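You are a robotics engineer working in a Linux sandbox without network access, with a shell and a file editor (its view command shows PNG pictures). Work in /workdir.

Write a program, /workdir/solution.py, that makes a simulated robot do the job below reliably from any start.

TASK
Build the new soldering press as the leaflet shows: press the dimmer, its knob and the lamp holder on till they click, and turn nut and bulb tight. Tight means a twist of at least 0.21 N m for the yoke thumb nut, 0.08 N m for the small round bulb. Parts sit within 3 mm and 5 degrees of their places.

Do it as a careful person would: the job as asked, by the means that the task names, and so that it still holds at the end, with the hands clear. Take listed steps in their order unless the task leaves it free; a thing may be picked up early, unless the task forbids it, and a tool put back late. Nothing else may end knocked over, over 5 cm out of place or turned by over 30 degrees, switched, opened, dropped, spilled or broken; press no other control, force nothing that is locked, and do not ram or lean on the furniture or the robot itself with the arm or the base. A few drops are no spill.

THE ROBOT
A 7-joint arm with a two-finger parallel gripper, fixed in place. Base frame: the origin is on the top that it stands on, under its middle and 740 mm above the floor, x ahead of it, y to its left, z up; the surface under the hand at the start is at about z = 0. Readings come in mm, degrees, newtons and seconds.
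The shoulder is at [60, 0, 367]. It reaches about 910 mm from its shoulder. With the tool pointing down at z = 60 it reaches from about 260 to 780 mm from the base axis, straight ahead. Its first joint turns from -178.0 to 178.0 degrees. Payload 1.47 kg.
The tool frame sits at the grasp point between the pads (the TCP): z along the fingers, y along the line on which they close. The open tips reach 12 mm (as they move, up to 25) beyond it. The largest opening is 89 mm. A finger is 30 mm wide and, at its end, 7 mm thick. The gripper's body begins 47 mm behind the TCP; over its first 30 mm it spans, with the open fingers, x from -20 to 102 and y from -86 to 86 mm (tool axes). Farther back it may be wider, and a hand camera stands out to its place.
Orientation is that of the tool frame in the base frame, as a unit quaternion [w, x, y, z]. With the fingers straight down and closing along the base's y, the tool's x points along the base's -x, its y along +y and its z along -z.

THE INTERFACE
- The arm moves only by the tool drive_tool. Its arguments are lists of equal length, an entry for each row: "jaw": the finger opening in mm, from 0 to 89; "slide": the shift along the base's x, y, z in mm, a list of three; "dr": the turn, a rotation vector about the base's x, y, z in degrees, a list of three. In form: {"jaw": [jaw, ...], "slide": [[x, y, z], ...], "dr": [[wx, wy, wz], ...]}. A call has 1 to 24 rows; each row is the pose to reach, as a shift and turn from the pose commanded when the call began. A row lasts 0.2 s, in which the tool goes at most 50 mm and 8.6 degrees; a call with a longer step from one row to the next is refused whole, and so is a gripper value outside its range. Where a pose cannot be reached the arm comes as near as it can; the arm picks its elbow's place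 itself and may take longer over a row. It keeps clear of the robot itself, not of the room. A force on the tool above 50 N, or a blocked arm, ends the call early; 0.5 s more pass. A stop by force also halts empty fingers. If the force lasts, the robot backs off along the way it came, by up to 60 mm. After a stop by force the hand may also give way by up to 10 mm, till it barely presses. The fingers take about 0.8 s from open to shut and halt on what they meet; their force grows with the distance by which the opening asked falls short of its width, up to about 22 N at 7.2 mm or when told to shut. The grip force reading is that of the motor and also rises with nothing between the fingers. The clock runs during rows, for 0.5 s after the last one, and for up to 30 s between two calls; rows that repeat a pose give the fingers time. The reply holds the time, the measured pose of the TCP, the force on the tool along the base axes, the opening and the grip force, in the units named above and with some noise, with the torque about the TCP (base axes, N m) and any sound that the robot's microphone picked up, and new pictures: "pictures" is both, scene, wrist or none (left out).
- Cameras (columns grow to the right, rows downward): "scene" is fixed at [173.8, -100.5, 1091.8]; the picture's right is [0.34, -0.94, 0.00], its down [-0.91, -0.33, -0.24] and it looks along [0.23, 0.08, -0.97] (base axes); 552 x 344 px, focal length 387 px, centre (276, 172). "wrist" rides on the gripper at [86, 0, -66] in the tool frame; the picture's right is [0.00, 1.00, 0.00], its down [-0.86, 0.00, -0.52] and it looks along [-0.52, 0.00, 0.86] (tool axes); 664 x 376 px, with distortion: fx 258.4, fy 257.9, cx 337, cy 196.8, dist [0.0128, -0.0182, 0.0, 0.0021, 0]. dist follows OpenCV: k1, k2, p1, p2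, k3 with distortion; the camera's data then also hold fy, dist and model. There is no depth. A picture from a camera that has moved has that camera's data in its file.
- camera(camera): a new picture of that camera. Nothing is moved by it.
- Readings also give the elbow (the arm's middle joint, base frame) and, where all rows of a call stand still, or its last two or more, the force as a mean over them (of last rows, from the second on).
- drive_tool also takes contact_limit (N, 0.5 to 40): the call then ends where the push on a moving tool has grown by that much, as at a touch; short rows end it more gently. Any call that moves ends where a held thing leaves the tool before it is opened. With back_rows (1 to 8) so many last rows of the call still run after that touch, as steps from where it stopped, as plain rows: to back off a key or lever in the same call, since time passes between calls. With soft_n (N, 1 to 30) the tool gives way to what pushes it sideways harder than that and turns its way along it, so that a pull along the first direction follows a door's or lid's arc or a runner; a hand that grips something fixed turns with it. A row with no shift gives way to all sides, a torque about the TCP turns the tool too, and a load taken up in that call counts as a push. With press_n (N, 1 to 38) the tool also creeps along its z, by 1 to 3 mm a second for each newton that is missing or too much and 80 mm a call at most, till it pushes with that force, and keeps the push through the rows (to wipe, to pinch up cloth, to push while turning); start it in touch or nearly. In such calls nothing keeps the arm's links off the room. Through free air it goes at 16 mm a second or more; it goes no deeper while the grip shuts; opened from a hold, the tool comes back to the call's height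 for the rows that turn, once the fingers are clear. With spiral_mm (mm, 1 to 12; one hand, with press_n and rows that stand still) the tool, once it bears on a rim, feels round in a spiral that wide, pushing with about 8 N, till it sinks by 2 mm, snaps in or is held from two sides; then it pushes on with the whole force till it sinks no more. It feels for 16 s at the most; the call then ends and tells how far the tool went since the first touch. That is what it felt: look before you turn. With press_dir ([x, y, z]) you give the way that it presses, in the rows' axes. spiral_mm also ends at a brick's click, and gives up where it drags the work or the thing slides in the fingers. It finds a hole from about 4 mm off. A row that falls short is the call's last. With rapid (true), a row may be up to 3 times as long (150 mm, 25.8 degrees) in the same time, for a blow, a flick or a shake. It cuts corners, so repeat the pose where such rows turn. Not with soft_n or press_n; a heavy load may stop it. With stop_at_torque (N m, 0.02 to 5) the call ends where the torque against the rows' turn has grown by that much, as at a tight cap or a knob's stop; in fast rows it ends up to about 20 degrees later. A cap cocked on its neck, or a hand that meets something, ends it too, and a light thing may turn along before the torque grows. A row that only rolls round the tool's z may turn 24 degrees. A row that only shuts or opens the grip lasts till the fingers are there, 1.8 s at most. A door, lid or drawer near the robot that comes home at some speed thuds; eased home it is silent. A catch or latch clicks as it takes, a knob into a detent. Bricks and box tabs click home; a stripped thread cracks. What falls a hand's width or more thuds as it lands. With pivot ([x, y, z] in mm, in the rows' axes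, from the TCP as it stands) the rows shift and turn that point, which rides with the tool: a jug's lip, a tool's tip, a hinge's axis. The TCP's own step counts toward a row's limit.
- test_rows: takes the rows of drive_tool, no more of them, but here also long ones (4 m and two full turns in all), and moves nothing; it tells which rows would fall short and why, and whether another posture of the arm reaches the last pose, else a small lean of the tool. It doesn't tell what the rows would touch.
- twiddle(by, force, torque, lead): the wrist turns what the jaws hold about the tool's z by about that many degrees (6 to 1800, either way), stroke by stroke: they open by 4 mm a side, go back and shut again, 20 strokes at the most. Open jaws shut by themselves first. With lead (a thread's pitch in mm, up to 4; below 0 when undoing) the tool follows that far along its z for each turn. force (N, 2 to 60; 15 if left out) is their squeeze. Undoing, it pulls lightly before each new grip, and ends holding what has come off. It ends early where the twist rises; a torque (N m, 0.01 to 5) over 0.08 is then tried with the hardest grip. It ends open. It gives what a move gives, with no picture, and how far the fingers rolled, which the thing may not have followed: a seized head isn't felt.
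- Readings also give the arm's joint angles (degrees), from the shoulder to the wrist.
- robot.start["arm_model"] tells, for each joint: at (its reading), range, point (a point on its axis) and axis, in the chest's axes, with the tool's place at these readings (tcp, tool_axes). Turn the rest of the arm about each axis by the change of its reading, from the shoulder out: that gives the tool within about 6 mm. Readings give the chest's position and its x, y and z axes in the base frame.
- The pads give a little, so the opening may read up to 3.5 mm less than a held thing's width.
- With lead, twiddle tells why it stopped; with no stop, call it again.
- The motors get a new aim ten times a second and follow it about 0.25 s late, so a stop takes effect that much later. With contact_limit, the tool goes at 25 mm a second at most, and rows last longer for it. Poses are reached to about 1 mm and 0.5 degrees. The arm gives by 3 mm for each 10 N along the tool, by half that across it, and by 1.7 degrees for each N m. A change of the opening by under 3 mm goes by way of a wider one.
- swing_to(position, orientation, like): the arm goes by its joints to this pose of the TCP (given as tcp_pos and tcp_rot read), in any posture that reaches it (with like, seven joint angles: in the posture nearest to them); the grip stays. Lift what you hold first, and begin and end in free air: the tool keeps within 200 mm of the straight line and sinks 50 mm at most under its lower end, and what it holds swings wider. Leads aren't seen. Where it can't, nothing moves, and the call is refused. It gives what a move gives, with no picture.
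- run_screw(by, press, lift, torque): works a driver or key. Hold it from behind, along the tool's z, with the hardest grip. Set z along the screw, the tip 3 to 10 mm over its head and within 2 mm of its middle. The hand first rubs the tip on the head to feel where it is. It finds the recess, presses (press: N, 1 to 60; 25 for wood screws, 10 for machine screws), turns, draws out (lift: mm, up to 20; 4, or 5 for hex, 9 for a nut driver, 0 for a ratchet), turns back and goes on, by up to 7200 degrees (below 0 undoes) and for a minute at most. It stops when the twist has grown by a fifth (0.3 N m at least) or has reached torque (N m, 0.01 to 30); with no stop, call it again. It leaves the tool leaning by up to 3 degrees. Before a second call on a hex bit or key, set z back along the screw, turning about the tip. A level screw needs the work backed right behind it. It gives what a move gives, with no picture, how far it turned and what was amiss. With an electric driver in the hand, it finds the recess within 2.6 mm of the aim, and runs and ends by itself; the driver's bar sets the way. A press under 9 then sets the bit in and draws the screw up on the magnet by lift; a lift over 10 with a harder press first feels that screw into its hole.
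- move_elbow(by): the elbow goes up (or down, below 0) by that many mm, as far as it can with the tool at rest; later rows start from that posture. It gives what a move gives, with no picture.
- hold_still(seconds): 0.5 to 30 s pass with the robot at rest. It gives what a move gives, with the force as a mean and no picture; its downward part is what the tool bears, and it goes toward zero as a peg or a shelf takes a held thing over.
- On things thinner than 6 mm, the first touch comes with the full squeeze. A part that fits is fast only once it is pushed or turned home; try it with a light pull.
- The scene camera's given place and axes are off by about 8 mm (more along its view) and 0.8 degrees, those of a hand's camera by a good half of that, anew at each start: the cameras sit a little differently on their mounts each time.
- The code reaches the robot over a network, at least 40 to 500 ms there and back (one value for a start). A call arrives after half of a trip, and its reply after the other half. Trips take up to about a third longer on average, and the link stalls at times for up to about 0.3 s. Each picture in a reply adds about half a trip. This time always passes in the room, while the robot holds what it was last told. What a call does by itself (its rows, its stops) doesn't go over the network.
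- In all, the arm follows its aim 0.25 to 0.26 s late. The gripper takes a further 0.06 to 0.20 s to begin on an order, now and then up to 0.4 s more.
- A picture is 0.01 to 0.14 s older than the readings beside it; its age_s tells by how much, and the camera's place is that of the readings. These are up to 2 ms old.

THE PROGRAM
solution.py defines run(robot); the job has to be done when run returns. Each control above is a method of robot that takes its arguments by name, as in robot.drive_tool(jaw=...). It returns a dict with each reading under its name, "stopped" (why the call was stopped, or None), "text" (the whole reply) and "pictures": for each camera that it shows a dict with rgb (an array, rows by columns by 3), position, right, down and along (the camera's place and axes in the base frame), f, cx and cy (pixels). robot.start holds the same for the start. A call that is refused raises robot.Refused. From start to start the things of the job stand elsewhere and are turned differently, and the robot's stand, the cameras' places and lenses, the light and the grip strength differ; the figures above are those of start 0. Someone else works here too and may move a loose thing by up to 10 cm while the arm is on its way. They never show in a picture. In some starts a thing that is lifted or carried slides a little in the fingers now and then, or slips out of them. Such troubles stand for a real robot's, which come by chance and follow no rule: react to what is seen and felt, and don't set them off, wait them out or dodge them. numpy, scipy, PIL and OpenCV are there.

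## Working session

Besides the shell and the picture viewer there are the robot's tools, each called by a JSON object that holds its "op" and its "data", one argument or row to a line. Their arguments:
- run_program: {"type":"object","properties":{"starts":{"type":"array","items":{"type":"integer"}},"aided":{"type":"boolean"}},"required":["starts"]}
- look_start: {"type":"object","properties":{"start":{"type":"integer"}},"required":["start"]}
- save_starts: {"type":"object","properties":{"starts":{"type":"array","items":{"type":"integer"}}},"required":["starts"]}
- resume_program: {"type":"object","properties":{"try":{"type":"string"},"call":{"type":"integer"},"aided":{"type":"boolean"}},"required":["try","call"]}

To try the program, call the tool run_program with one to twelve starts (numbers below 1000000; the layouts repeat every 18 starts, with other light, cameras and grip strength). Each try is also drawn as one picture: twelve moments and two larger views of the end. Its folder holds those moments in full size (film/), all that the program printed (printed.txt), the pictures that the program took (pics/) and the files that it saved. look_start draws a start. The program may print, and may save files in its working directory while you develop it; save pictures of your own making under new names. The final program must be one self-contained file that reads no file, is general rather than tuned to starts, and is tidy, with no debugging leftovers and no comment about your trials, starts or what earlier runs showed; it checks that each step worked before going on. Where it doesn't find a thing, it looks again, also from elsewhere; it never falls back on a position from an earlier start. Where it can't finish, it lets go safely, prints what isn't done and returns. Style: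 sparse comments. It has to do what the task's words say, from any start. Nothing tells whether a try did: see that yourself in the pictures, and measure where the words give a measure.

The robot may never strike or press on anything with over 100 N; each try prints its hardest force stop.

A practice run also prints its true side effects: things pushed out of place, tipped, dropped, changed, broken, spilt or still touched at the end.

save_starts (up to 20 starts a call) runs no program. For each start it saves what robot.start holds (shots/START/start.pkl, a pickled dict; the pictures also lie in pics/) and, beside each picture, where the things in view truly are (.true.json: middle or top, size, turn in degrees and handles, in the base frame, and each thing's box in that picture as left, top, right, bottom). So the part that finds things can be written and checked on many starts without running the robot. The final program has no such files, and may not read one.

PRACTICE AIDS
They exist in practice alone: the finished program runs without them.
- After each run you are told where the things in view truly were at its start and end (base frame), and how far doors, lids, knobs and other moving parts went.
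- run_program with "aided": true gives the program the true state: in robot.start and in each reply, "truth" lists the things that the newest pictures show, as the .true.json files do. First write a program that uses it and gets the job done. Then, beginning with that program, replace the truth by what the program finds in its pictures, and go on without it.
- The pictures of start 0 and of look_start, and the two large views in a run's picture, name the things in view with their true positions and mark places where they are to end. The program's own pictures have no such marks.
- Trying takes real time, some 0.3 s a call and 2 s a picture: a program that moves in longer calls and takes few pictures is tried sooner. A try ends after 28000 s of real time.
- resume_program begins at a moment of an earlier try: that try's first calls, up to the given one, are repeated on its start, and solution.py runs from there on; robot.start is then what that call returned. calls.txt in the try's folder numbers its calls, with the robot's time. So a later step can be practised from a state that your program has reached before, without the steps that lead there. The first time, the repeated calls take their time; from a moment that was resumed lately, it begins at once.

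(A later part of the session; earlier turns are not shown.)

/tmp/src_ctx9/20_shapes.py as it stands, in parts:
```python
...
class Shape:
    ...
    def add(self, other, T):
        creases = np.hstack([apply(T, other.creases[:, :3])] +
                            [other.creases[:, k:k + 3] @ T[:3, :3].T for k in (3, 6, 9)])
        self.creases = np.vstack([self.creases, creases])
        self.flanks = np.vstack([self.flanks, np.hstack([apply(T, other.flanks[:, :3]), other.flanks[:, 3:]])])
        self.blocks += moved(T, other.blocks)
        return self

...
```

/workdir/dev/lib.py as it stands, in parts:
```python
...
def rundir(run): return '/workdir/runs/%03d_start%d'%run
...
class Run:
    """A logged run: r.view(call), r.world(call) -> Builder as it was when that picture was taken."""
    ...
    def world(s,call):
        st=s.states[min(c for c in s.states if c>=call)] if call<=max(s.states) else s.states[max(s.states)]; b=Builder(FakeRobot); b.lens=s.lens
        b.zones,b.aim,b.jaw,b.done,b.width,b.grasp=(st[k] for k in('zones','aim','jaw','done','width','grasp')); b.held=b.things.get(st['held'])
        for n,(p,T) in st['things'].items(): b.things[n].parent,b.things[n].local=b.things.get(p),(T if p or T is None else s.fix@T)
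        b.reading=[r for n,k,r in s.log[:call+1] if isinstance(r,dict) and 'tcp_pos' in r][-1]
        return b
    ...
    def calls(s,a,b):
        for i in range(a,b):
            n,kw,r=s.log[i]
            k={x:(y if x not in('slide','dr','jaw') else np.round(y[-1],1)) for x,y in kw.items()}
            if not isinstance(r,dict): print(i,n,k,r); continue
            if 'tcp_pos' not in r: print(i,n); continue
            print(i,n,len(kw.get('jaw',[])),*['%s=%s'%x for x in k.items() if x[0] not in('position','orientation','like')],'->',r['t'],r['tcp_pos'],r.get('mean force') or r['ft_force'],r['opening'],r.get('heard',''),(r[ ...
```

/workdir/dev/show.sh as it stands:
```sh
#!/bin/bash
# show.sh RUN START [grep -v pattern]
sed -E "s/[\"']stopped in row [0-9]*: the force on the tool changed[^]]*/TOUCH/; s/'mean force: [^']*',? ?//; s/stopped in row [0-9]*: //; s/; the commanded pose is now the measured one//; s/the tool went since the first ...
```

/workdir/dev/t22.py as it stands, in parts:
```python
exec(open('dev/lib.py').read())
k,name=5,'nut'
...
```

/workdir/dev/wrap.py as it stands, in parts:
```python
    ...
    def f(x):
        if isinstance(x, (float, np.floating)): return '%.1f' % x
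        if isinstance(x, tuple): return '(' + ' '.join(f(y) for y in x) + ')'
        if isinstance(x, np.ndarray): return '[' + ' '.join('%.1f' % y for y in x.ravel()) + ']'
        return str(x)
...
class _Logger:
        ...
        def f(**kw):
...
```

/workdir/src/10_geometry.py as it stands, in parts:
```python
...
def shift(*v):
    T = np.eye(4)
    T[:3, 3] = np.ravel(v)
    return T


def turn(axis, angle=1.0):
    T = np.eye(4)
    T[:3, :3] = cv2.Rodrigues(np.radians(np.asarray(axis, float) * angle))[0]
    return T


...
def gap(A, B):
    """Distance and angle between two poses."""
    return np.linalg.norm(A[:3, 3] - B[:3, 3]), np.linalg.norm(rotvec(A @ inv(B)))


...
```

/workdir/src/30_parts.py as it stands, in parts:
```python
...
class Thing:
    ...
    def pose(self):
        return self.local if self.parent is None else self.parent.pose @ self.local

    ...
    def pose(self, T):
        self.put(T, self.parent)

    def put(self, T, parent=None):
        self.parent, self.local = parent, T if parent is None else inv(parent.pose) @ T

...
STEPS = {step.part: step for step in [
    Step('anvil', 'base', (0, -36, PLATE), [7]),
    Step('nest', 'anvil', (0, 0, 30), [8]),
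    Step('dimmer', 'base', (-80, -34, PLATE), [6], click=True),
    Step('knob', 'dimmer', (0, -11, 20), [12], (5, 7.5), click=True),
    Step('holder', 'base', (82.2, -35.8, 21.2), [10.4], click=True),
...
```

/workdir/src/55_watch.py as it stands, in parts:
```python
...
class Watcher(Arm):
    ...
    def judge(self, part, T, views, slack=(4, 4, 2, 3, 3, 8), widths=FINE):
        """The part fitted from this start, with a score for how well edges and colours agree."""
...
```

View /workdir/runs/032_start77/film.png

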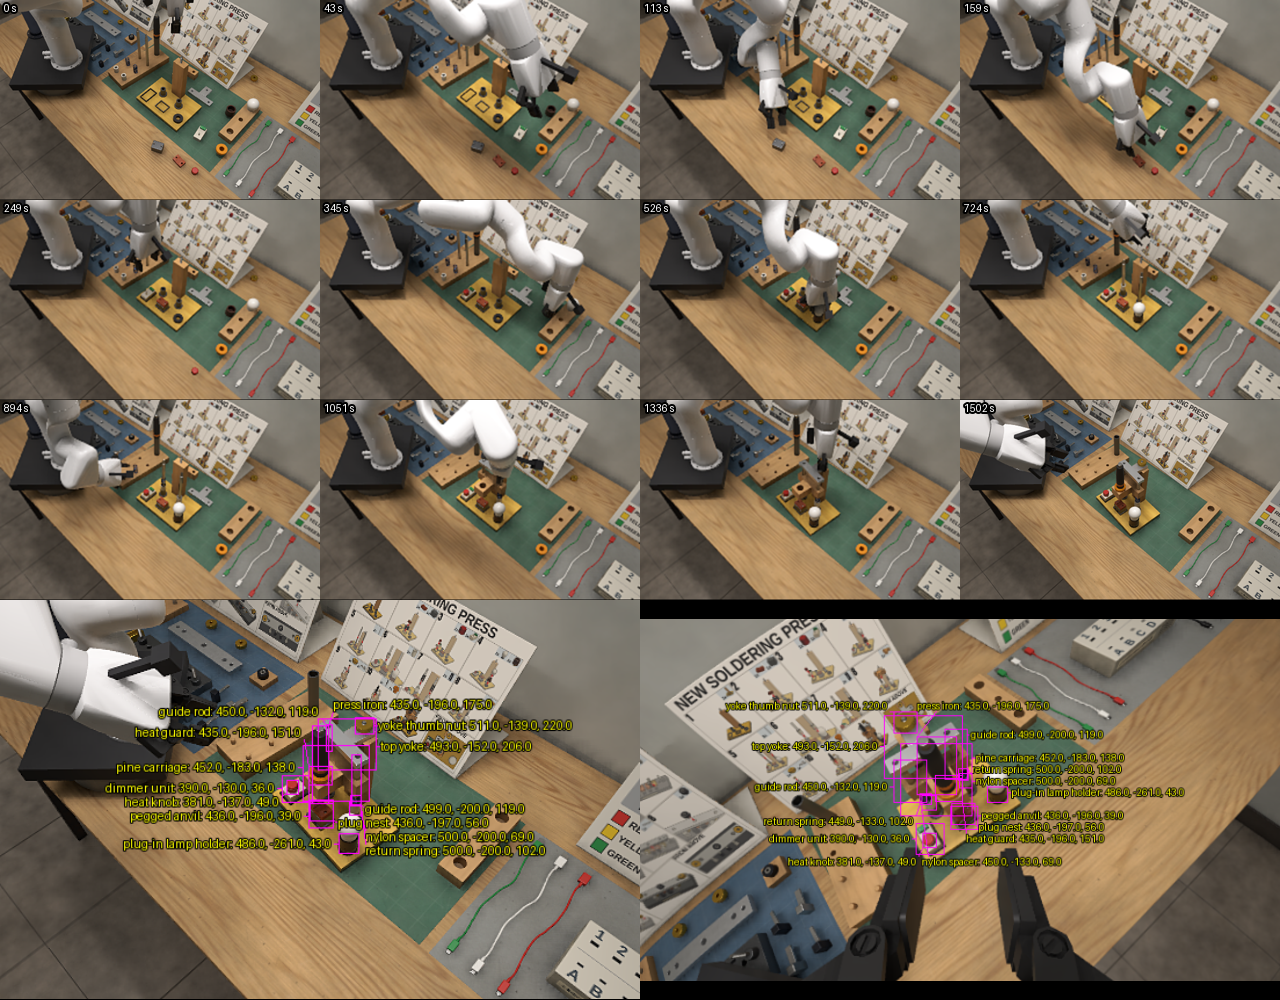

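```bash
cd /workdir; bash dev/show.sh 32 27 | tail -42; echo; bash dev/show.sh 32 26 | grep -A32 '===== yoke' | head -50
```

```text
863/1541s held iron 0.55 [-0.1 -0.2 -0.1]
868/1556s refit base 0.76 n 481 [0.9 -0.0 -0.0] [-0.0 0.0 -0.1]
868/1556s in hand iron n 114 0.34 [0.1 0.2 -0.1] 0.0 0.39 [0.1 0.2 -1.8] 0.1 0.39 [0.0 0.2 -2.1] 0.4 
868/1556s held iron 0.39 [0.1 0.2 -1.8]
868/1556s refit guard 0.64 n 101 [-0.2 0.1 -0.0] [0.0 -0.0 0.0]
871/1567s   at [0.7 0.6 3.4] F [-0.4 -0.9 0.2] touch
873/1570s   at [1.0 0.4 3.5] F [-1.0 -0.6 1.0] touch
875/1573s   at [1.6 0.2 3.5] F [0.0 0.6 0.2] touch
877/1576s   at [1.2 -0.1 3.5] F [0.0 0.9 0.3] touch
884/1584s seated? iron score 0.92 support 0.67 n 239 [0.0 0.6 1.2] tilt 1.3
895/1600s refit base 0.64 n 1756 [-0.6 0.4 -0.1] [0.0 0.0 0.0]
895/1600s seated? iron score 0.93 support 0.68 n 237 [-0.3 1.2 0.5] tilt 1.4
895/1600s seated? nut score 0.80 support 0.55 n 93 [-0.5 -0.2 0.2] tilt 1.7
895/1600s seated? yoke score 0.97 support 0.67 n 345 [-2.9 0.2 0.5] tilt 0.1
901/1608s seated? yoke score 1.11 support 0.72 n 370 [-2.8 0.2 0.4] tilt 0.5
906/1617s seated? yoke score 1.12 support 0.68 n 369 [-3.0 0.0 0.5] tilt 0.3
906/1617s seated? bulb score 1.08 support 0.64 n 187 [0.0 0.4 0.6] tilt 0.5
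906/1617s seated? knob score 1.06 support 0.65 n 138 [-0.2 0.3 1.7] tilt 0.3
906/1617s seated? nest score 0.77 support 0.57 n 218 [0.1 0.1 0.7] tilt 0.5
906/1617s ===== yoke
912/1626s close yoke 2 score 1.11 support 0.72 n 347 (3.3 2.2) [1.0 199.8]
912/1626s plan yoke slant 0 hold 2.4 take 0.6 ahead 0.6  [-40.0 0.0 23.1]
918/1636s before yoke score 0.90 support 0.68 n 143 (0.1 0.8) (0.1 0.1)
921/1642s closed 26.1 26 28.3 [0.2 0.3 0.2]
922/1642s held yoke 0.68 [0.0 -0.1 -0.1]
yoke: the yoke does not come free
941/1673s refit base 0.66 n 1770 [-0.9 -0.3 0.1] [-0.1 0.0 0.4]
941/1673s seated? iron score 0.83 support 0.58 n 233 [-0.0 0.6 0.7] tilt 1.4
941/1673s seated? nut score 0.77 support 0.52 n 153 [0.6 -0.0 1.0] tilt 1.1
941/1673s seated? bulb score 1.09 support 0.64 n 181 [0.4 0.6 0.7] tilt 0.5
941/1673s seated? knob score 0.94 support 0.59 n 153 [-0.1 -0.0 1.6] tilt 0.3
941/1673s seated? nest score 0.65 support 0.50 n 318 [-0.2 0.5 0.8] tilt 0.4
941/1673s ===== yoke
949/1685s close yoke 2 score 1.14 support 0.71 n 345 (0.3 0.4) [1.0 199.5]
960/1703s refit base 0.67 n 1724 [0.0 0.2 -0.0] [0.0 0.0 -0.1]
960/1703s seated? iron score 0.90 support 0.65 n 182 [-0.5 1.4 0.5] tilt 1.4
960/1703s seated? nut score 0.80 support 0.55 n 148 [-0.3 0.1 0.8] tilt 1.1
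960/1703s seated? yoke score 0.93 support 0.62 n 489 [-2.8 0.1 0.6] tilt 0.2
960/1703s seated? bulb score 1.14 support 0.69 n 157 [-0.1 0.4 0.8] tilt 0.6
960/1703s seated? knob score 0.84 support 0.59 n 136 [-0.3 0.4 1.1] tilt 0.9
960/1703s seated? nest score 0.69 support 0.53 n 246 [0.0 0.1 0.6] tilt 0.2
The press is built.

714/999s ===== yoke
720/1004s close yoke 2 score 1.20 support 0.79 n 422 (0.3 0.8) [1.0 0.1]
720/1004s plan yoke slant 0 hold 3.2 take 0.8 ahead 0.8  [0.0 37.0 29.8]
724/1010s before yoke score 1.05 support 0.81 n 138 (0.4 0.7) (0.2 0.4)
728/1015s closed 32.1 32 25.4 [-0.1 0.1 0.1]
729/1015s held yoke 0.76 [0.1 -0.3 0.1]
731/1020s HEARD thud in drive_tool
731/1020s STOP the held thing left the tool; the commanded pose is now the measured on
yoke: the yoke slipped out of the fingers
744/1038s refit base 0.60 n 1882 [0.2 0.2 -0.0] [0.0 -0.0 0.0]
744/1038s seated? carriage score 0.99 support 0.57 n 465 [-0.7 0.0 0.4] tilt 1.4
744/1038s seated? bulb score 1.09 support 0.63 n 110 [-0.3 -0.3 0.9] tilt 0.8
744/1038s seated? knob score 1.02 support 0.64 n 181 [1.1 0.6 0.3] tilt 0.9
744/1038s seated? nest score 0.72 support 0.39 n 370 [1.0 -0.3 0.6] tilt 0.4
744/1038s ===== yoke
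756/1055s found yoke 1.09
763/1066s close yoke 2 score 0.99 support 0.72 n 435 (0.3 0.2) [1.0 -0.0]
763/1066s plan yoke slant 0 hold 3.9 take 0.9 ahead 0.4  [40.0 0.0 30.1]
768/1073s before yoke score 1.15 support 0.84 n 180 (1.7 0.2) (1.5 0.4)
771/1077s closed 26.0 26 25.1 [0.3 -0.1 0.2]
772/1077s held yoke 0.74 [0.4 -0.2 -0.6]
775/1083s refit base 0.71 n 148 [0.2 -0.3 -0.0] [0.0 -0.0 -0.0]
775/1083s in hand yoke n 160 0.69 [-0.2 -0.2 0.7] -0.1 0.69 [-0.2 -0.1 0.8] -0.0 0.70 [-0.3 -0.1 0.9] 0.1 
775/1083s held yoke 0.69 [-0.2 -0.1 0.8]
778/1092s   at [-0.2 0.9 -0.8] F [0.3 -0.1 -0.5] touch
784/1097s seated? yoke score 1.00 support 0.66 n 391 [-0.7 0.7 0.4] tilt 0.5
784/1097s ===== nut
790/1104s close nut 2 score 0.98 support 0.72 n 175 (1.0 1.0) [1.0 0.5]
790/1104s plan nut slant 0 hold 2.5 take 0.7 ahead 0.6  [0.0 0.0 31.4]
794/1111s before nut score 0.89 support 0.64 n 88 (0.6 0.4) (0.4 0.5)
797/1115s closed 29.6 29.8 25.4 [0.0 0.2 -0.1]
798/1115s held nut 0.51 [0.1 -0.1 0.2]
803/1123s refit base 0.62 n 463 [-0.4 0.5 0.1] [-0.0 -0.0 0.0]
803/1123s in hand nut n 71 0.68 [-0.4 -0.2 -0.1] 0.2 0.68 [-0.4 -0.2 -0.1] 0.3 0.72 [-0.4 -0.3 -0.2] 2.0 
803/1123s held nut 0.68 [-0.4 -0.2 -0.1]
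808/1129s   at [-0.0 -0.3 8.0] F [-0.6 0.0 -0.3] touch
814/1135s seated? nut score 0.72 support 0.57 n 187 [-0.2 0.4 8.1] tilt 1.2
818/1139s refit base 0.66 n 416 [0.3 -0.2 0.0] [0.0 -0.0 0.1]
821/1144s refit base 0.69 n 291 [-0.4 -0.3 0.0] [0.0 0.1 -0.1]
821/1144s spindle -165 165 [0.4 -0.1 -0.0]
827/1315s STOP the twist at the wrist rose to the torque asked for
833/1321s seated? nut score 0.85 support 0.67 n 169 [0.1 0.2 -0.0] tilt 1.4
833/1321s ===== guard
840/1329s close guard 2 score 0.91 support 0.64 n 265 (2.1 1.6) [1.0 -0.9]
840/1329s plan guard slant 0 hold 2.5 take 1.1 ahead 1.9  [0.0 0.0 46.6]
846/1338s before guard score 0.60 support 0.58 n 134 (2.5 0.4) (0.2 0.6)
851/1344s closed 40.0 40 24.8 [0.1 0.2 0.2]
```

```bash
cd /workdir; bash dev/show.sh 32 19 felt | sed -n '/===== bulb/,/===== left rod/p'; for s in 22 24 26 27 77; do echo "-- $s"; bash dev/show.sh 32 $s | sed -n '/===== bulb/,/===== left rod/p' | grep -E 'felt|landed|seated' | awk '/landed/{printf "\n L%s:", $3; next} /felt/{printf " %s", $NF; g=$(NF-2); next} {print "\n" $0 " grip " g}' ; done
```

```text
203/300s ===== bulb
212/316s close bulb 2 score 1.06 support 0.71 n 173 (1.2 1.5) [1.0 0.3]
212/316s plan bulb slant 0 hold 4.0 take 0.1 ahead 0.1  [0.0 0.0 61.8]
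218/329s before bulb score 0.72 support 0.67 n 86 (0.9 0.5) (0.2 0.4)
224/336s closed 44.7 44.6 28.1 [0.1 0.2 0.1]
225/336s held bulb 0.51 [-0.1 0.1 0.2]
228/341s refit base 0.79 n 411 [-0.1 0.0 -0.0] [0.0 0.0 0.1]
228/341s in hand bulb n 95 0.44 [0.3 -0.0 0.5] 0.0 0.45 [0.0 0.0 0.9] 0.1 0.45 [0.0 0.0 1.0] 0.8 
228/341s held bulb 0.45 [0.0 0.0 0.9]
228/341s refit holder 0.65 n 119 [0.5 0.4 0.1] [-0.0 0.0 0.0]
233/348s   at [0.0 -0.3 12.1] F [0.3 0.1 -1.1] 
240/355s seated? bulb score 0.98 support 0.65 n 160 [0.0 0.4 7.5] tilt 1.2
245/360s refit base 0.76 n 654 [-0.3 -0.0 -0.0] [0.0 -0.0 -0.1]
249/367s refit base 0.75 n 623 [-0.2 0.3 0.0] [-0.0 -0.0 0.0]
249/367s spindle -165 0 [-0.4 0.1 -0.1]
260/379s landed 7 [0.3 0.0 -0.0] [-0.2 0.3 0.0]
261/382s STOP the held thing left the tool
279/402s landed 1 [0.0 -0.0 0.0] [-0.2 0.3 0.0]
298/425s landed 1 [-0.4 -0.2 -0.0] [-0.2 0.3 0.0]
317/447s landed 1 [-0.3 0.1 -0.0] [-0.2 0.3 0.0]
336/470s landed 1 [0.4 0.2 0.0] [-0.2 0.3 0.0]
348/483s landed 4 [-0.5 0.2 -0.0] [-0.5 0.1 0.0]
349/484s HEARD pop in drive_tool
352/488s press again holder margin 0 slant 40
357/501s before holder score 0.82 support 0.57 n 107 (0.4 0.6) (0.4 0.6)
361/506s HEARD snap in drive_tool
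361/506s closed 35.7 36 27.8 [0.3 0.4 0.0]
368/515s refit base 0.76 n 653 [0.4 -0.1 0.0] [0.0 0.0 -0.0]
372/522s refit base 0.75 n 628 [-0.5 0.2 0.0] [-0.0 -0.0 0.0]
372/522s spindle -165 0 [-0.6 -0.2 -0.1]
377/530s landed 1 [0.4 -0.0 0.0] [0.0 0.0 0.0]
383/537s HEARD pop in drive_tool
389/543s seated? bulb score 0.96 support 0.65 n 160 [0.4 -1.2 -0.3] tilt 0.5
389/543s ===== left rod
-- 22

246/403s seated? bulb score 1.08 support 0.70 n 146 [0.3 -0.3 7.2] tilt 0.5 grip 

 L5: -0.02 0.04 0.01 -0.01 -0.03 0.00 -0.02 0.00 0.00 -0.01 -0.01 0.02 -0.01 -0.01 -0.02 -0.01 -0.04 0.03 0.01 -0.04 0.00 -0.01 0.04 0.00 -0.03
 L4: -0.02 -0.03 -0.01 0.01 0.01 -0.01 -0.05 0.02 0.05 -0.03 0.01 -0.04 -0.01 0.04 -0.01 0.00 -0.01 0.01 0.01 -0.03 0.03 0.00 0.00 -0.01 0.04
 L4: -0.02 0.00 0.01 -0.03 0.03 0.03 -0.04 0.03 -0.02 -0.01 -0.02 0.04 -0.02 -0.01 -0.02 -0.03 -0.04 -0.01 -0.03 -0.02
 L1: -0.01 0.10 0.09 0.11 0.12 0.10 0.17 0.09 0.21 0.15
367/574s seated? bulb score 0.89 support 0.63 n 160 [-0.9 0.3 -0.3] tilt 1.0 grip 6.5
-- 24

290/530s seated? bulb score 1.06 support 0.60 n 146 [0.6 -0.6 7.4] tilt 0.5 grip 

 L2: 0.01 -0.02 0.02 0.03 0.00 -0.05 -0.01 0.04 0.02 0.02 0.03 0.00 0.03 -0.01 0.03 -0.03 -0.02 -0.02 -0.02 0.02 -0.02 -0.02 0.03 0.01 0.00
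 L1: -0.02 0.02 -0.03 0.00 -0.03 -0.03 0.00 -0.03 0.01 -0.02 -0.02 -0.02 0.03 0.00 0.02 0.02 -0.03 -0.01 0.00 -0.01 0.01 0.01 0.00 0.00 0.03
 L2: -0.01 0.02 0.01 -0.02 0.00 -0.02 -0.03 0.00 -0.03 -0.02 0.03 0.01 0.00 0.01 0.01 0.01 -0.01 0.02 0.03 0.00
 L6: -0.04 0.05 0.11 0.16
400/700s seated? bulb score 0.92 support 0.62 n 159 [0.1 -0.2 0.2] tilt 0.9 grip 7.3
-- 26

286/399s seated? bulb score 0.87 support 0.61 n 160 [0.0 0.0 7.9] tilt 0.2 grip 

 L1: -0.01 -0.01 0.02 -0.01 0.00 0.01 -0.01 0.00 0.03 -0.02 0.02 0.02 0.00 -0.04 -0.04 -0.02
 L1: -0.01 0.05 0.01 -0.03 0.03 -0.02 0.03 0.00 0.03 0.00 0.01 -0.01 0.02 0.01 -0.01 0.01
 L5: 0.00 0.01 0.00 -0.02 -0.05 -0.01 0.01 -0.01 0.01 -0.02 0.03 -0.05 0.03 0.02 0.02 0.03
 L7: -0.01 0.01 0.00 0.00 -0.02 0.01 0.03 0.00 -0.02 0.02 -0.01 0.03 0.02 0.04 0.06 -0.02
 L1: 0.00 -0.01 0.02 -0.02 0.00 -0.02
 L1: 0.03 0.05 0.14 0.22
410/545s seated? bulb score 0.92 support 0.58 n 160 [-0.4 0.4 0.5] tilt 0.2 grip 6.9
-- 27

306/490s seated? bulb score 1.17 support 0.72 n 147 [0.1 0.2 7.9] tilt 0.8 grip 

 L1: 0.00 0.04 -0.01 -0.06 -0.03 0.02 -0.01 0.02 0.00 -0.04 -0.01 0.04 0.02 -0.04 -0.01 -0.03 0.01 -0.03 0.02 0.00 0.00 -0.03 0.01 0.02 0.02
 L1: -0.03 -0.01 -0.03 0.04 0.04 0.00 -0.02 0.02 0.00 0.04 0.00 0.00 0.04 0.01 0.02 0.02 0.00 0.01 0.00 0.05 -0.05 -0.03 0.02 0.00 0.04
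 L7: 0.01 -0.01 0.01 0.04 -0.01 -0.02 0.01 0.01 0.00 0.03 0.00 -0.01 0.00 0.00 -0.02 0.02 0.02 -0.01 0.04 -0.01
 L1: -0.01 0.07 0.10 0.21 0.18
417/646s seated? bulb score 0.89 support 0.62 n 161 [-0.2 -0.5 0.6] tilt 1.0 grip 7.3
-- 77

277/414s seated? bulb score 1.07 support 0.70 n 145 [-0.1 -0.1 7.7] tilt 0.9 grip 

 L2: -0.04 -0.02 0.02 0.04 -0.04 -0.04 -0.05 0.00 0.00 -0.05 0.01 0.00 -0.02 0.02 -0.04 0.02 -0.02 0.03 0.01 -0.03 -0.01 0.00 -0.02 -0.01 -0.01
 L2: 0.03 0.03 0.00 0.02 0.00 -0.01 0.00 0.01 0.02 0.01 0.02 -0.01 -0.01 0.01 0.00 0.03 -0.03 0.00 -0.04 0.01 0.05 0.01 0.00 0.00 0.00
 L6: -0.01 0.01 -0.02 0.02 -0.03 -0.02 0.00 -0.01 0.03 0.02 0.01 0.00 -0.03 0.03 0.04 0.02 -0.01 0.01 0.04 -0.06
 L1: 0.00 0.09 0.08 0.22 0.15
390/553s seated? bulb score 0.94 support 0.61 n 159 [0.4 0.8 0.3] tilt 0.7 grip 6.9
```

```bash
cd /workdir; bash dev/show.sh 32 26 | sed -n '/===== left spring/,/===== right spring/p'; grep -h "before" runs/03[02]_start*/notes.txt | awk '{for(i=1;i<=NF;i++) if($i=="score") s=$(i+1); if (s<0.62) print}' | cut -c1-120; echo; grep -h "seated?" runs/03[02]_start*/notes.txt | awk '{for(i=1;i<=NF;i++) if($i=="score") s=$(i+1); if (s<0.68) print}' | cut -c1-120;  echo; grep -h " close " runs/03[02]_start*/notes.txt | awk '{for(i=1;i<=NF;i++) if($i=="score") s=$(i+1); if (s<0.75) print}' | cut -c1-120
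```

```text
568/782s ===== left spring
575/789s close left spring 2 score 1.33 support 0.81 n 109 (1.2 0.2) [1.0 28.9]
575/789s plan left spring slant 30 hold 1.3 take 0.9 ahead 1.8  [0.0 -10.6 38.4]
580/799s before left spring score 0.40 support 0.41 n 27 (0.3 0.0) (0.1 0.2)
left spring: the left spring is no longer there
589/807s refit base 0.67 n 2104 [-0.5 0.1 0.0] [0.1 -0.1 0.0]
589/807s seated? bulb score 0.92 support 0.46 n 101 [0.2 0.0 0.3] tilt 0.2
589/807s seated? knob score 1.10 support 0.68 n 186 [1.0 0.2 1.6] tilt 0.9
589/807s seated? nest score 0.84 support 0.43 n 437 [0.6 -0.2 0.5] tilt 1.2
589/807s ===== left spring
597/818s close left spring 2 score 1.24 support 0.75 n 115 (0.8 0.3) [1.0 29.6]
597/818s plan left spring slant 30 hold 1.5 take 0.7 ahead 1.8  [0.0 12.1 41.0]
602/825s before left spring score 0.87 support 0.60 n 77 (0.3 0.2) (0.1 0.2)
607/831s closed 18.0 19 25.2 [0.1 0.2 -0.0]
608/831s held left spring 0.56 [-0.0 0.0 0.0]
612/835s refit base 0.72 n 463 [0.2 -0.3 -0.1] [0.0 0.0 0.1]
612/835s in hand left spring n 48 0.71 [-0.2 -0.1 -0.3] -0.0 0.76 [-0.3 -0.0 -0.5] 0.1 0.77 [-0.3 -0.1 -0.6] 0.8 
612/835s held left spring 0.76 [-0.3 -0.0 -0.5]
612/835s refit left rod 0.32 n 120 [-0.1 -0.0 0.0] [0.1 -0.0 0.0]
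615/842s   at [0.4 0.3 117.9] F [0.0 0.5 0.4] touch
617/844s   at [-0.6 -0.0 117.8] F [-0.1 0.1 0.8] touch
620/856s   at [0.3 -0.8 0.1] F [1.0 -0.7 -0.4] touch
627/863s seated? left spring score 0.84 support 0.48 n 140 [-0.2 -0.7 -0.7] tilt 0.6
627/863s ===== right spring
42/87s before anvil score 0.55 support 0.48 n 157 (0.5 1.6) (0.8 1.3)
187/319s before knob score 0.59 support 0.58 n 92 (0.4 0.1) (0.0 0.5)
283/456s before bulb score 0.41 support 0.39 n 97 (3.1 1.1) (1.6 0.3)
347/561s before holder score 0.61 support 0.59 n 97 (1.4 1.4) (1.4 1.4)
847/1393s before nut score 0.41 support 0.40 n 88 (0.6 0.6) (0.2 1.7)
869/1426s before nut score 0.52 support 0.47 n 87 (0.3 0.7) (0.1 0.8)
172/324s before knob score 0.52 support 0.50 n 93 (0.8 0.2) (0.4 0.5)
247/367s before bulb score 0.43 support 0.36 n 94 (1.1 1.0) (0.4 0.1)
717/1044s before right spring score 0.54 support 0.59 n 27 (0.6 0.0) (0.1 0.3)
874/1415s before guard score 0.60 support 0.58 n 141 (3.6 1.1) (0.2 0.8)
221/392s before holder score 0.54 support 0.45 n 146 (0.4 0.7) (0.1 0.1)
285/505s before bulb score 0.55 support 0.46 n 86 (1.1 0.3) (1.0 0.4)
528/915s before left spring score 0.47 support 0.45 n 27 (0.6 0.0) (0.1 0.1)
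567/977s before right spring score 0.57 support 0.53 n 27 (0.7 0.1) (0.1 0.2)
661/1146s before nut score 0.56 support 0.54 n 88 (1.1 1.2) (0.1 1.1)
738/1449s before guard score 0.50 support 0.46 n 135 (1.1 1.0) (0.9 1.0)
215/387s before knob score 0.54 support 0.48 n 93 (0.8 0.7) (0.3 0.8)
598/1074s before left spring score 0.54 support 0.51 n 27 (0.7 0.0) (0.1 0.2)
653/1170s before right spring score 0.57 support 0.57 n 27 (0.7 0.0) (0.3 0.4)
762/1372s before nut score 0.46 support 0.43 n 89 (1.0 0.7) (0.2 1.9)
810/1602s before guard score 0.61 support 0.60 n 141 (3.3 0.9) (0.1 0.4)
142/211s before knob score 0.59 support 0.55 n 93 (0.3 0.2) (0.1 0.4)
554/802s before left spring score 0.54 support 0.64 n 27 (0.7 0.1) (0.1 0.4)
590/854s before right spring score 0.60 support 0.64 n 27 (0.9 0.1) (0.2 0.4)
691/1009s before nut score 0.56 support 0.53 n 88 (0.6 0.1) (0.5 1.2)
144/246s before knob score 0.55 support 0.53 n 93 (0.6 0.5) (0.3 0.3)
217/365s before bulb score 0.55 support 0.49 n 97 (0.6 0.8) (0.3 1.1)
641/1063s before nut score 0.50 support 0.47 n 89 (1.6 0.2) (0.4 0.3)
165/309s before knob score 0.61 support 0.56 n 89 (0.9 0.6) (0.3 0.4)
158/230s before knob score 0.61 support 0.53 n 85 (1.2 0.4) (0.3 1.1)
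258/366s before bulb score 0.57 support 0.47 n 103 (0.3 0.3) (0.2 0.2)
580/799s before left spring score 0.40 support 0.41 n 27 (0.3 0.0) (0.1 0.2)
640/882s before right spring score 0.59 support 0.55 n 27 (0.5 0.0) (0.1 0.3)
846/1338s before guard score 0.60 support 0.58 n 134 (2.5 0.4) (0.2 0.6)
131/216s before dimmer score 0.61 support 0.58 n 200 (1.4 0.8) (0.3 1.3)
174/278s before knob score 0.56 support 0.51 n 93 (0.4 0.4) (0.1 0.7)
748/1213s before nut score 0.53 support 0.50 n 88 (0.7 0.7) (0.1 0.9)
815/1475s before guard score 0.56 support 0.54 n 135 (1.5 1.5) (0.7 0.8)
177/276s before knob score 0.55 support 0.51 n 94 (0.7 0.4) (0.2 0.4)
223/341s before holder score 0.61 support 0.59 n 141 (1.4 1.1) (0.4 1.0)

963/1712s seated? guard score 0.60 support 0.59 n 129 [0.2 -1.0 -0.5] tilt 0.8
1005/1780s seated? nest score 0.56 support 0.42 n 301 [0.4 0.1 0.3] tilt 0.5
62/109s seated? anvil score 0.64 support 0.56 n 288 [0.4 -0.2 -1.3] tilt 0.4
705/1212s seated? guard score 0.61 support 0.59 n 146 [1.0 0.1 0.2] tilt 0.7
69/144s seated? anvil score 0.63 support 0.54 n 288 [-0.4 -0.5 -1.1] tilt 0.9
795/1607s seated? guard score 0.61 support 0.54 n 250 [0.7 -0.2 0.7] tilt 0.7
840/1691s seated? nut score 0.66 support 0.41 n 172 [-0.0 0.1 0.0] tilt 1.7
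840/1691s seated? nest score 0.57 support 0.41 n 245 [-0.4 0.8 -0.4] tilt 0.2
70/123s seated? anvil score 0.50 support 0.46 n 292 [0.0 -0.1 -0.7] tilt 0.4
74/128s seated? anvil score 0.47 support 0.45 n 300 [0.0 -0.2 -0.8] tilt 0.2
185/282s seated? knob score 0.64 support 0.49 n 177 [0.0 0.6 2.1] tilt 1.1
233/349s seated? holder score 0.66 support 0.56 n 303 [0.3 0.1 0.7] tilt 0.7
546/790s seated? left rod score 0.61 support 0.36 n 270 [1.2 1.2 -0.5] tilt 0.4
624/901s seated? left spacer score 0.62 support 0.54 n 145 [-0.1 2.1 1.2] tilt 0.1
903/1450s seated? guard score 0.55 support 0.44 n 246 [-0.4 -0.5 -0.2] tilt 0.3
907/1454s seated? guard score 0.67 support 0.48 n 204 [0.1 0.8 0.7] tilt 3.9
957/1524s seated? nut score 0.60 support 0.35 n 181 [0.4 0.3 -0.6] tilt 2.1
957/1524s seated? nest score 0.49 support 0.33 n 280 [-0.7 -0.4 -0.1] tilt 0.8
967/1543s seated? nest score 0.60 support 0.45 n 261 [0.2 -1.2 0.1] tilt 0.6
970/1546s seated? nest score 0.63 support 0.47 n 319 [0.4 -0.7 1.0] tilt 0.6
760/1489s seated? guard score 0.64 support 0.53 n 250 [-0.3 -1.0 1.3] tilt 0.8
807/1574s seated? nest score 0.43 support 0.31 n 231 [-0.2 0.2 0.1] tilt 0.8
112/205s seated? anvil score 0.59 support 0.55 n 289 [0.1 -0.1 -0.9] tilt 0.8
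444/802s seated? left rod score 0.64 support 0.39 n 268 [-1.1 -4.0 -1.8] tilt 1.0
447/806s seated? left rod score 0.65 support 0.40 n 234 [1.8 -1.2 -2.1] tilt 0.5
539/965s seated? left spacer score 0.65 support 0.53 n 153 [-0.3 -0.3 2.2] tilt 0.8
877/1726s seated? nest score 0.63 support 0.44 n 274 [0.1 -0.2 0.1] tilt 0.8
65/106s seated? anvil score 0.64 support 0.58 n 290 [-0.3 0.0 -1.1] tilt 0.9
835/1370s seated? nest score 0.67 support 0.51 n 307 [-0.1 -0.2 0.8] tilt 1.4
207/350s seated? holder score 0.66 support 0.61 n 303 [-0.2 0.2 0.8] tilt 0.2
711/1327s seated? guard score 0.62 support 0.57 n 124 [0.3 0.3 -0.2] tilt 1.2
761/1406s seated? nut score 0.67 support 0.42 n 130 [0.8 -1.0 0.2] tilt 2.3
761/1406s seated? nest score 0.58 support 0.46 n 282 [-0.3 0.1 -0.3] tilt 0.3
844/1664s seated? nest score 0.63 support 0.45 n 315 [1.2 -0.8 0.2] tilt 0.9
74/116s seated? anvil score 0.54 support 0.50 n 279 [0.2 0.6 -1.1] tilt 1.0
916/1433s seated? nest score 0.49 support 0.36 n 325 [0.9 -0.6 0.6] tilt 0.6
924/1444s seated? nest score 0.61 support 0.46 n 286 [0.2 -0.8 0.1] tilt 1.0
941/1673s seated? nest score 0.65 support 0.50 n 318 [-0.2 0.5 0.8] tilt 0.4
866/1470s seated? nest score 0.59 support 0.45 n 190 [-1.3 0.8 0.7] tilt 0.4

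143/234s close knob 2 score 0.61 support 0.56 n 168 (0.6 1.4) [1.0 -0.0]
42/82s close anvil 2 score 0.68 support 0.50 n 310 (2.0 3.4) [1.0 -1.5]
121/222s close dimmer 2 score 0.59 support 0.37 n 385 (0.6 1.2) [1.0 0.4]
705/1380s close guard 2 score 0.64 support 0.48 n 246 (1.5 1.4) [0.4 10.9]
41/98s close anvil 2 score 0.73 support 0.53 n 277 (1.2 2.3) [1.0 0.2]
758/1364s close nut 2 score 0.74 support 0.57 n 177 (0.9 3.4) [1.0 -0.1]
139/208s close knob 2 score 0.66 support 0.60 n 185 (0.8 1.7) [1.0 1.1]
104/207s close dimmer 2 score 0.51 support 0.29 n 420 (2.8 1.7) [1.0 -2.2]
200/370s close holder 2 score 0.74 support 0.47 n 221 (2.5 2.4) [0.0 17.9]
45/88s close anvil 2 score 0.04 support 0.04 n 317 (6.7 9.3) [1.0 -0.4]
713/1087s close nut 2 score 0.33 support 0.13 n 179 (8.5 0.6) [1.0 -1.2]
```

```bash
cd /workdir; cat > dev/t25.py <<'E'
exec(open('dev/lib.py').read())
import re,collections
out=collections.defaultdict(list)
for run in [(32,int(a)) for a in sys.argv[1:]]:
    r=Run(*run); L=open(rundir(run)+'/notes.txt').read().splitlines(); seen=set()
    for l in L:
        m=re.match(r'(\d+)/\d+s seated\? (.*) score',l)
        if not m or int(m[1]) in seen: continue
        c=int(m[1]); seen.add(c); cs=[k for k in sorted(r.views) if k<=c][-2:]; V=[r.views[k] for k in cs]; w=r.world(c)
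        names=list(STEPS); 
        if m[2] in w.done: continue
        w.parts[m[2]].put(w.seat(STEPS[m[2]]),w.things[STEPS[m[2]].parent])
        for n in names[names.index(m[2])+1:][:2]:
            st=STEPS[n]; p=w.parts[n]
            if st.parent!='base' and st.parent not in w.done|{m[2]}: continue
            seat=w.seat(st); rests=[0]+st.rims[-1:]+([4,8] if st.thread else [])
            b=max((w.judge(p,seat@shift(h*Z),V,(1,1,2,1.5,1.5,2)) for h in rests[:1]+rests[2:]),key=lambda f:f.score)
            out[n].append(b.score)
for n,v in out.items(): print(n,np.sort(v)[::-1])
E
time (python dev/t25.py 19 22 24 > /tmp/a.txt & python dev/t25.py 26 27 77 > /tmp/b.txt; wait); cat /tmp/a.txt; echo; cat /tmp/b.txt; sed -n '/^def colour_match/,/^def /p' src/*.py
```

```text
nest [0.23 0.23 0.21]
dimmer [0.24 0.24 0.24 0.23 0.19 0.17]
knob [0.14 0.09 0.07]
holder [0.25 0.13 0.1  0.09 0.09 0.05]
bulb [0.16 0.12 0.08]
left rod [0.69 0.38 0.34 0.3  0.28 0.27 0.27 0.25 0.25]
right rod [0.59 0.46 0.43 0.35 0.34 0.32 0.32 0.2  0.15]
left spacer [0.29 0.2  0.16 0.13 0.13 0.13]
right spacer [0.46 0.46 0.38 0.21 0.16 0.14]
left spring [0.58 0.51 0.39 0.33 0.3  0.25]
right spring [0.54 0.49 0.48 0.44 0.43 0.42]
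carriage [0.4  0.35 0.33 0.2  0.12 0.11]
yoke [0.4  0.35 0.23 0.21 0.2  0.17]
nut [0.31 0.3  0.25 0.25 0.22 0.13]
guard [0.27 0.24 0.23 0.22 0.21 0.21 0.21 0.19 0.05]
iron [0.42 0.34 0.32]

nest [0.23 0.2  0.19 0.15]
dimmer [0.44 0.29 0.28 0.27 0.23 0.23 0.02]
knob [0.1  0.07 0.04]
holder [0.25 0.25 0.25 0.08 0.08 0.06]
bulb [0.14 0.12 0.11]
left rod [ 0.47  0.43  0.39  0.31  0.29  0.28  0.25  0.25 -0.13]
right rod [ 0.52  0.49  0.35  0.34  0.32  0.31  0.27  0.16 -0.08]
left spacer [0.19 0.19 0.17 0.17 0.14 0.11]
right spacer [0.32 0.29 0.26 0.13 0.11 0.11]
left spring [0.52 0.5  0.47 0.3  0.26 0.15]
right spring [0.45 0.44 0.4  0.34 0.34 0.27]
carriage [0.48 0.41 0.4  0.4  0.33 0.18]
yoke [0.42 0.31 0.25 0.19 0.19 0.15]
nut [0.28 0.24 0.19 0.17 0.16 0.06]
guard [0.24 0.23 0.22 0.21 0.16 0.15 0.15 0.13 0.11]
iron [ 0.4   0.35 -0.15]
def colour_match(shape, T, views, screens=()):
    seen, painted = (np.vstack(column) for column in zip(*(view.colours(shape, T, screens) for view in views)))
    coats = [(painted == colour).all(1) for colour in np.unique(painted, axis=0)]
    shares = [likeness(seen[coat], painted[coat][0]).mean() for coat in coats]
    trust = min(1, len(seen) / 10)
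    return trust * np.average(shares, weights=np.sqrt(np.sum(coats, 1))) + 0.5 * (1 - trust) if coats else 0.5


def calibrate(things, views, lens, widths):
real	0m15.028s
user	0m22.887s
sys	0m3.674s
```

```bash
cd /workdir; grep -A3 -E "close dimmer 2 score 0.5" runs/03[02]_start*/notes.txt | cut -c1-170; python - <<'E'
import glob,re,collections
d=collections.defaultdict(list)
for f in glob.glob('/workdir/runs/0[23][0-9]_start*/notes.txt'):
    for l in open(f):
        if ' found ' in l and len(l)>100:
            for n,s in re.findall(r'([a-z]+) (-?\d\.\d\d)',l): d[n].append((float(s),f.split('/')[3]))
            break
for n,v in d.items(): print(n,len(v),sorted(v)[:5])
E
```

```text
runs/030_start28/notes.txt:121/222s close dimmer 2 score 0.59 support 0.37 n 385 (0.6 1.2) [1.0 0.4]
runs/030_start28/notes.txt-131/238s found dimmer 0.93
runs/030_start28/notes.txt-137/253s close dimmer 2 score 0.93 support 0.61 n 436 (0.4 0.8) [1.0 -0.2]
runs/030_start28/notes.txt-137/253s plan dimmer slant 0 hold 2.1 take 0.2 ahead 0.6  [0.0 0.0 34.1]
--
runs/032_start24/notes.txt:104/207s close dimmer 2 score 0.51 support 0.29 n 420 (2.8 1.7) [1.0 -2.2]
runs/032_start24/notes.txt-115/224s found dimmer 0.98
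runs/032_start24/notes.txt-121/237s close dimmer 2 score 0.93 support 0.63 n 378 (0.8 1.4) [1.0 -0.5]
runs/032_start24/notes.txt-121/237s plan dimmer slant 10 hold 1.6 take 0.3 ahead 1.4  [0.0 4.7 36.5]
anvil 50 [(0.74, '030_start25'), (0.79, '028_start13'), (0.8, '027_start13'), (0.82, '024_start6'), (0.85, '030_start28')]
nest 50 [(0.84, '024_start15'), (0.85, '024_start6'), (0.85, '030_start28'), (0.86, '030_start25'), (0.87, '032_start26')]
dimmer 50 [(0.8, '030_start25'), (0.82, '030_start31'), (0.84, '021_start7'), (0.84, '024_start6'), (0.84, '027_start13')]
knob 50 [(0.86, '024_start8'), (0.86, '028_start8'), (0.88, '024_start6'), (0.89, '027_start13'), (0.89, '028_start13')]
holder 50 [(0.44, '032_start26'), (0.54, '021_start10'), (0.57, '026_start8'), (0.62, '025_start8'), (0.62, '028_start13')]
bulb 50 [(0.76, '027_start13'), (0.78, '028_start13'), (0.8, '030_start31'), (0.9, '027_start0'), (0.91, '025_start0')]
carriage 50 [(0.94, '027_start13'), (0.95, '028_start13'), (0.98, '024_start15'), (0.98, '024_start6'), (0.98, '030_start31')]
yoke 50 [(0.99, '030_start25'), (1.03, '024_start6'), (1.04, '024_start15'), (1.06, '027_start13'), (1.06, '028_start13')]
nut 50 [(0.76, '031_start5'), (0.79, '031_start23'), (0.79, '031_start41'), (0.82, '031_start59'), (0.83, '032_start77')]
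guard 50 [(0.68, '030_start25'), (0.77, '030_start28'), (0.78, '027_start7'), (0.79, '021_start10'), (0.79, '024_start15')]
```

```bash
cd /workdir; cat > dev/t26.py <<'E'
exec(open('dev/lib.py').read())
import re
for run,c in (((30,28),121),((32,24),104)):
    r=Run(*run); cs=[k for k in sorted(r.views) if k<=c][-2:]; V=[r.views[k] for k in cs]; w=r.world(cs[0]); p=w.parts['dimmer']
    w2=r.world(c+16); print(run,gap(p.pose,w2.parts['dimmer'].pose),p.pose[2,2:])
    print([round(w.judge(p,p.pose@turn(Z,a),V).score,2) for a in (0,180)])
for run in [(32,s) for s in (19,22,24,26,27,77)]+[(30,s) for s in (18,20,21,25,28,31)]:
    r=Run(*run); o=[]
    for l in open(rundir(run)+'/notes.txt'):
        m=re.match(r'(\d+)/\d+s (seated\?|close) dimmer',l)
        if m:
            c=int(m[1]); cs=[k for k in sorted(r.views) if k<=c][-2:]; V=[r.views[k] for k in cs]; w=r.world(c); p=w.parts['dimmer']
            T=w.seat(STEPS['dimmer']) if m[2]!='close' else p.pose
            o.append((m[2],[round(float(w.judge(p,T@turn(Z,a),V).score),2) for a in (0,180)]))
    print(run,o)
E
time python dev/t26.py
```

```text
(30, 28) (np.float64(56.685294123139585), np.float64(0.8721336713987154)) [1.   0.38]
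[np.float64(0.58), np.float64(0.31)]
(32, 24) (np.float64(55.14474055276286), np.float64(2.545837331149765)) [1.   0.56]
[np.float64(0.51), np.float64(0.29)]
(32, 19) [('close', [1.0, 0.66]), ('seated?', [0.92, 0.47])]
(32, 22) [('close', [1.08, 0.62]), ('seated?', [0.92, 0.56])]
(32, 24) [('close', [0.51, 0.29]), ('close', [0.93, 0.5]), ('seated?', [1.06, 0.53])]
(32, 26) [('close', [1.09, 0.61]), ('seated?', [0.87, 0.46])]
(32, 27) [('close', [1.07, 0.62]), ('seated?', [0.86, 0.51])]
(32, 77) [('close', [1.02, 0.68]), ('seated?', [0.88, 0.48])]
(30, 18) [('close', [0.99, 0.52]), ('seated?', [0.93, 0.51])]
(30, 20) [('close', [0.99, 0.62]), ('seated?', [0.98, 0.42])]
(30, 21) [('close', [1.08, 0.67]), ('seated?', [0.9, 0.47])]
(30, 25) [('close', [0.9, 0.58]), ('seated?', [0.76, 0.47])]
(30, 28) [('close', [0.58, 0.31]), ('close', [0.92, 0.57]), ('seated?', [0.86, 0.58])]
(30, 31) [('close', [0.93, 0.55]), ('seated?', [0.8, 0.49])]
real	0m27.647s
user	0m25.569s
sys	0m1.997s
```

```bash
cd /workdir; grep -H -E "slipped|thud" runs/0*/notes.txt | cut -c1-150 | head -40; echo; grep -H "held " runs/0[23]*/notes.txt | grep -v "held thing" | awk '{gsub(/[\[\]]/,""); n=NF; if (($(n)^2+$(n-2)^2)>9) print}' | cut -c1-120 | head -40; grep -c TURNED runs/03*/notes.txt | grep -v ':0'
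```

```text
runs/010_start12/notes.txt:456/826s    at [-3.3 1.5 143.5] F [-0.2 -0.6 0.2] M [0.0 0.0 2.0] 18.0 ['heard: thud', TOUCH]
runs/019_start14/notes.txt:dimmer: the dimmer slipped out of the fingers
runs/021_start10/notes.txt:holder: the holder slipped out of the fingers
runs/021_start10/notes.txt:354/561s HEARD thud in drive_tool
runs/021_start10/notes.txt:457/708s HEARD thud in drive_tool
runs/021_start14/notes.txt:anvil: the anvil slipped out of the fingers
runs/024_start1/notes.txt:1283/2159s HEARD thud, thud in drive_tool
runs/024_start8/notes.txt:759/1178s HEARD thud in drive_tool
runs/026_start0/notes.txt:727/1091s HEARD thud in swing_to
runs/026_start0/notes.txt:TROUBLE right rod: the right rod slipped out of the fingers
runs/026_start0/notes.txt:814/1212s HEARD thud in drive_tool
runs/032_start26/notes.txt:731/1020s HEARD thud in drive_tool
runs/032_start26/notes.txt:yoke: the yoke slipped out of the fingers

runs/021_start10/notes.txt:359/569s held holder 0.14 3.2 0.0 3.9
runs/024_start8/notes.txt:56/82s held anvil 0.51 -0.0 0.1 6.0
runs/024_start8/notes.txt:737/1151s held left spring 0.45 2.7 -0.2 4.7
runs/024_start9/notes.txt:95/136s held nest 0.65 -0.4 0.2 3.4
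runs/025_start8/notes.txt:56/101s held dimmer 0.56 -0.3 -0.1 4.1
runs/026_start7/notes.txt:529/952s held left rod 0.34 0.9 -0.1 4.3
runs/027_start2/notes.txt:56/107s held dimmer 0.57 -1.3 -0.1 4.1
runs/030_start21/notes.txt:286/510s held bulb 0.51 -2.1 -0.1 2.6
runs/030_start21/notes.txt:409/735s held left rod 0.39 -0.0 0.1 3.8
runs/030_start31/notes.txt:430/779s held left rod 0.38 -0.7 0.3 3.1
runs/032_start26/notes.txt:133/200s held dimmer 0.54 -0.3 0.3 3.6
runs/032_start77/notes.txt:78/134s held anvil 0.43 -0.1 0.0 4.6
runs/030_start21/notes.txt:1
runs/030_start25/notes.txt:1
runs/030_start31/notes.txt:2
runs/032_start27/notes.txt:1
```

```bash
cd /workdir; python - <<'E'
exec(open('dev/lib.py').read())
r=Run(32,26); r.calls(727,735); print(r.log[731][2]['text']); print(np.array(r.log[731][1]['slide']).round(0))
w=r.world(763); print(w.parts['yoke'].pose[:3,3], r.world(724).parts['yoke'].pose[:3,3])
E
```

```text
727 drive_tool 1 jaw=43.0 slide=[-0.  -0.3 -0.2] dr=[0. 0. 0.] contact_limit=5 -> 1014.2 [431.6, 304.5, 30.2] [-0.1, -0.3, -0.5] 43.2  
728 drive_tool 1 jaw=0.0 slide=[0. 0. 0.] dr=[0. 0. 0.] -> 1015.4 [431.8, 303.4, 30.1] [-0.1, 0.12, 0.08] 32.1  
729 camera
730 drive_tool 4 jaw=0.0 slide=[ 0.  0. 20.] dr=[0. 0. 0.] contact_limit=12 -> 1016.9 [431.3, 303.2, 49.6] [0.4, 0.1, -1.5] 32.1  
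731 drive_tool 16 jaw=0.0 slide=[-112.9   51.4  224.2] dr=[ 0.  -0.1  9.9] -> 1020.4 [431.0, 304.6, 261.9] [0.8, -1.0, 0.8] 0.0 thud stopped in row 11: the held thing left t
732 drive_tool 1 jaw=43.0 slide=[0. 0. 0.] dr=[0. 0. 0.] -> 1021.8 [430.4, 304.0, 260.0] [0.18, -0.02, -0.12] 42.6  
733 drive_tool 9 jaw=43.0 slide=[-0.1 -0.1 45. ] dr=[0. 0. 0.] contact_limit=8 -> 1024.3 [429.9, 303.7, 305.1] [-0.9, -0.6, 0.3] 42.6  
734 swing_to 0 -> 1026.5 [148.0, 475.7, 283.3] [0.6, -0.9, 0.1] 42.6  
t: 1020.4
tcp_pos: [431.0, 304.6, 261.9]
tcp_rot: [-0.001, 0.996, -0.086, 0.001]
ft_force: [0.8, -1.0, 0.8]
ft_torque: [-0.02, 0.0, 0.0]
opening: 0.0
grasp_force: 19.9
joint angles: [38.6, 6.0, 0.8, 121.0, -0.1, 52.8, 49.4]
elbow: [122.1, 52.8, 652.1]
joints allow a turn about the tool's z of: [120.0, -220.0]
chest position: [0.1, -0.1, 366.8]
chest axes: [[1.0, 0.0, 0.0], [0.0, 1.0, 0.0], [0.0, 0.0, 1.0]]
heard: thud
stopped in row 11: the held thing left the tool; the commanded pose is now the measured one
[[   0.    0.   24.]
 [   0.    0.   48.]
 [   0.    0.   71.]
 [   0.    0.   95.]
 [   0.    0.  119.]
 [   0.    0.  143.]
 [   0.    0.  167.]
 [   0.    0.  190.]
 [   0.    0.  214.]
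 [   0.    0.  238.]
 [   0.    0.  250.]
 [ -29.   17.  250.]
 [ -59.   32.  251.]
 [ -90.   44.  250.]
 [-113.   51.  250.]
 [-113.   51.  224.]]
[393.75 311.65  -0.23] [395.2 310.4  -0. ]
```

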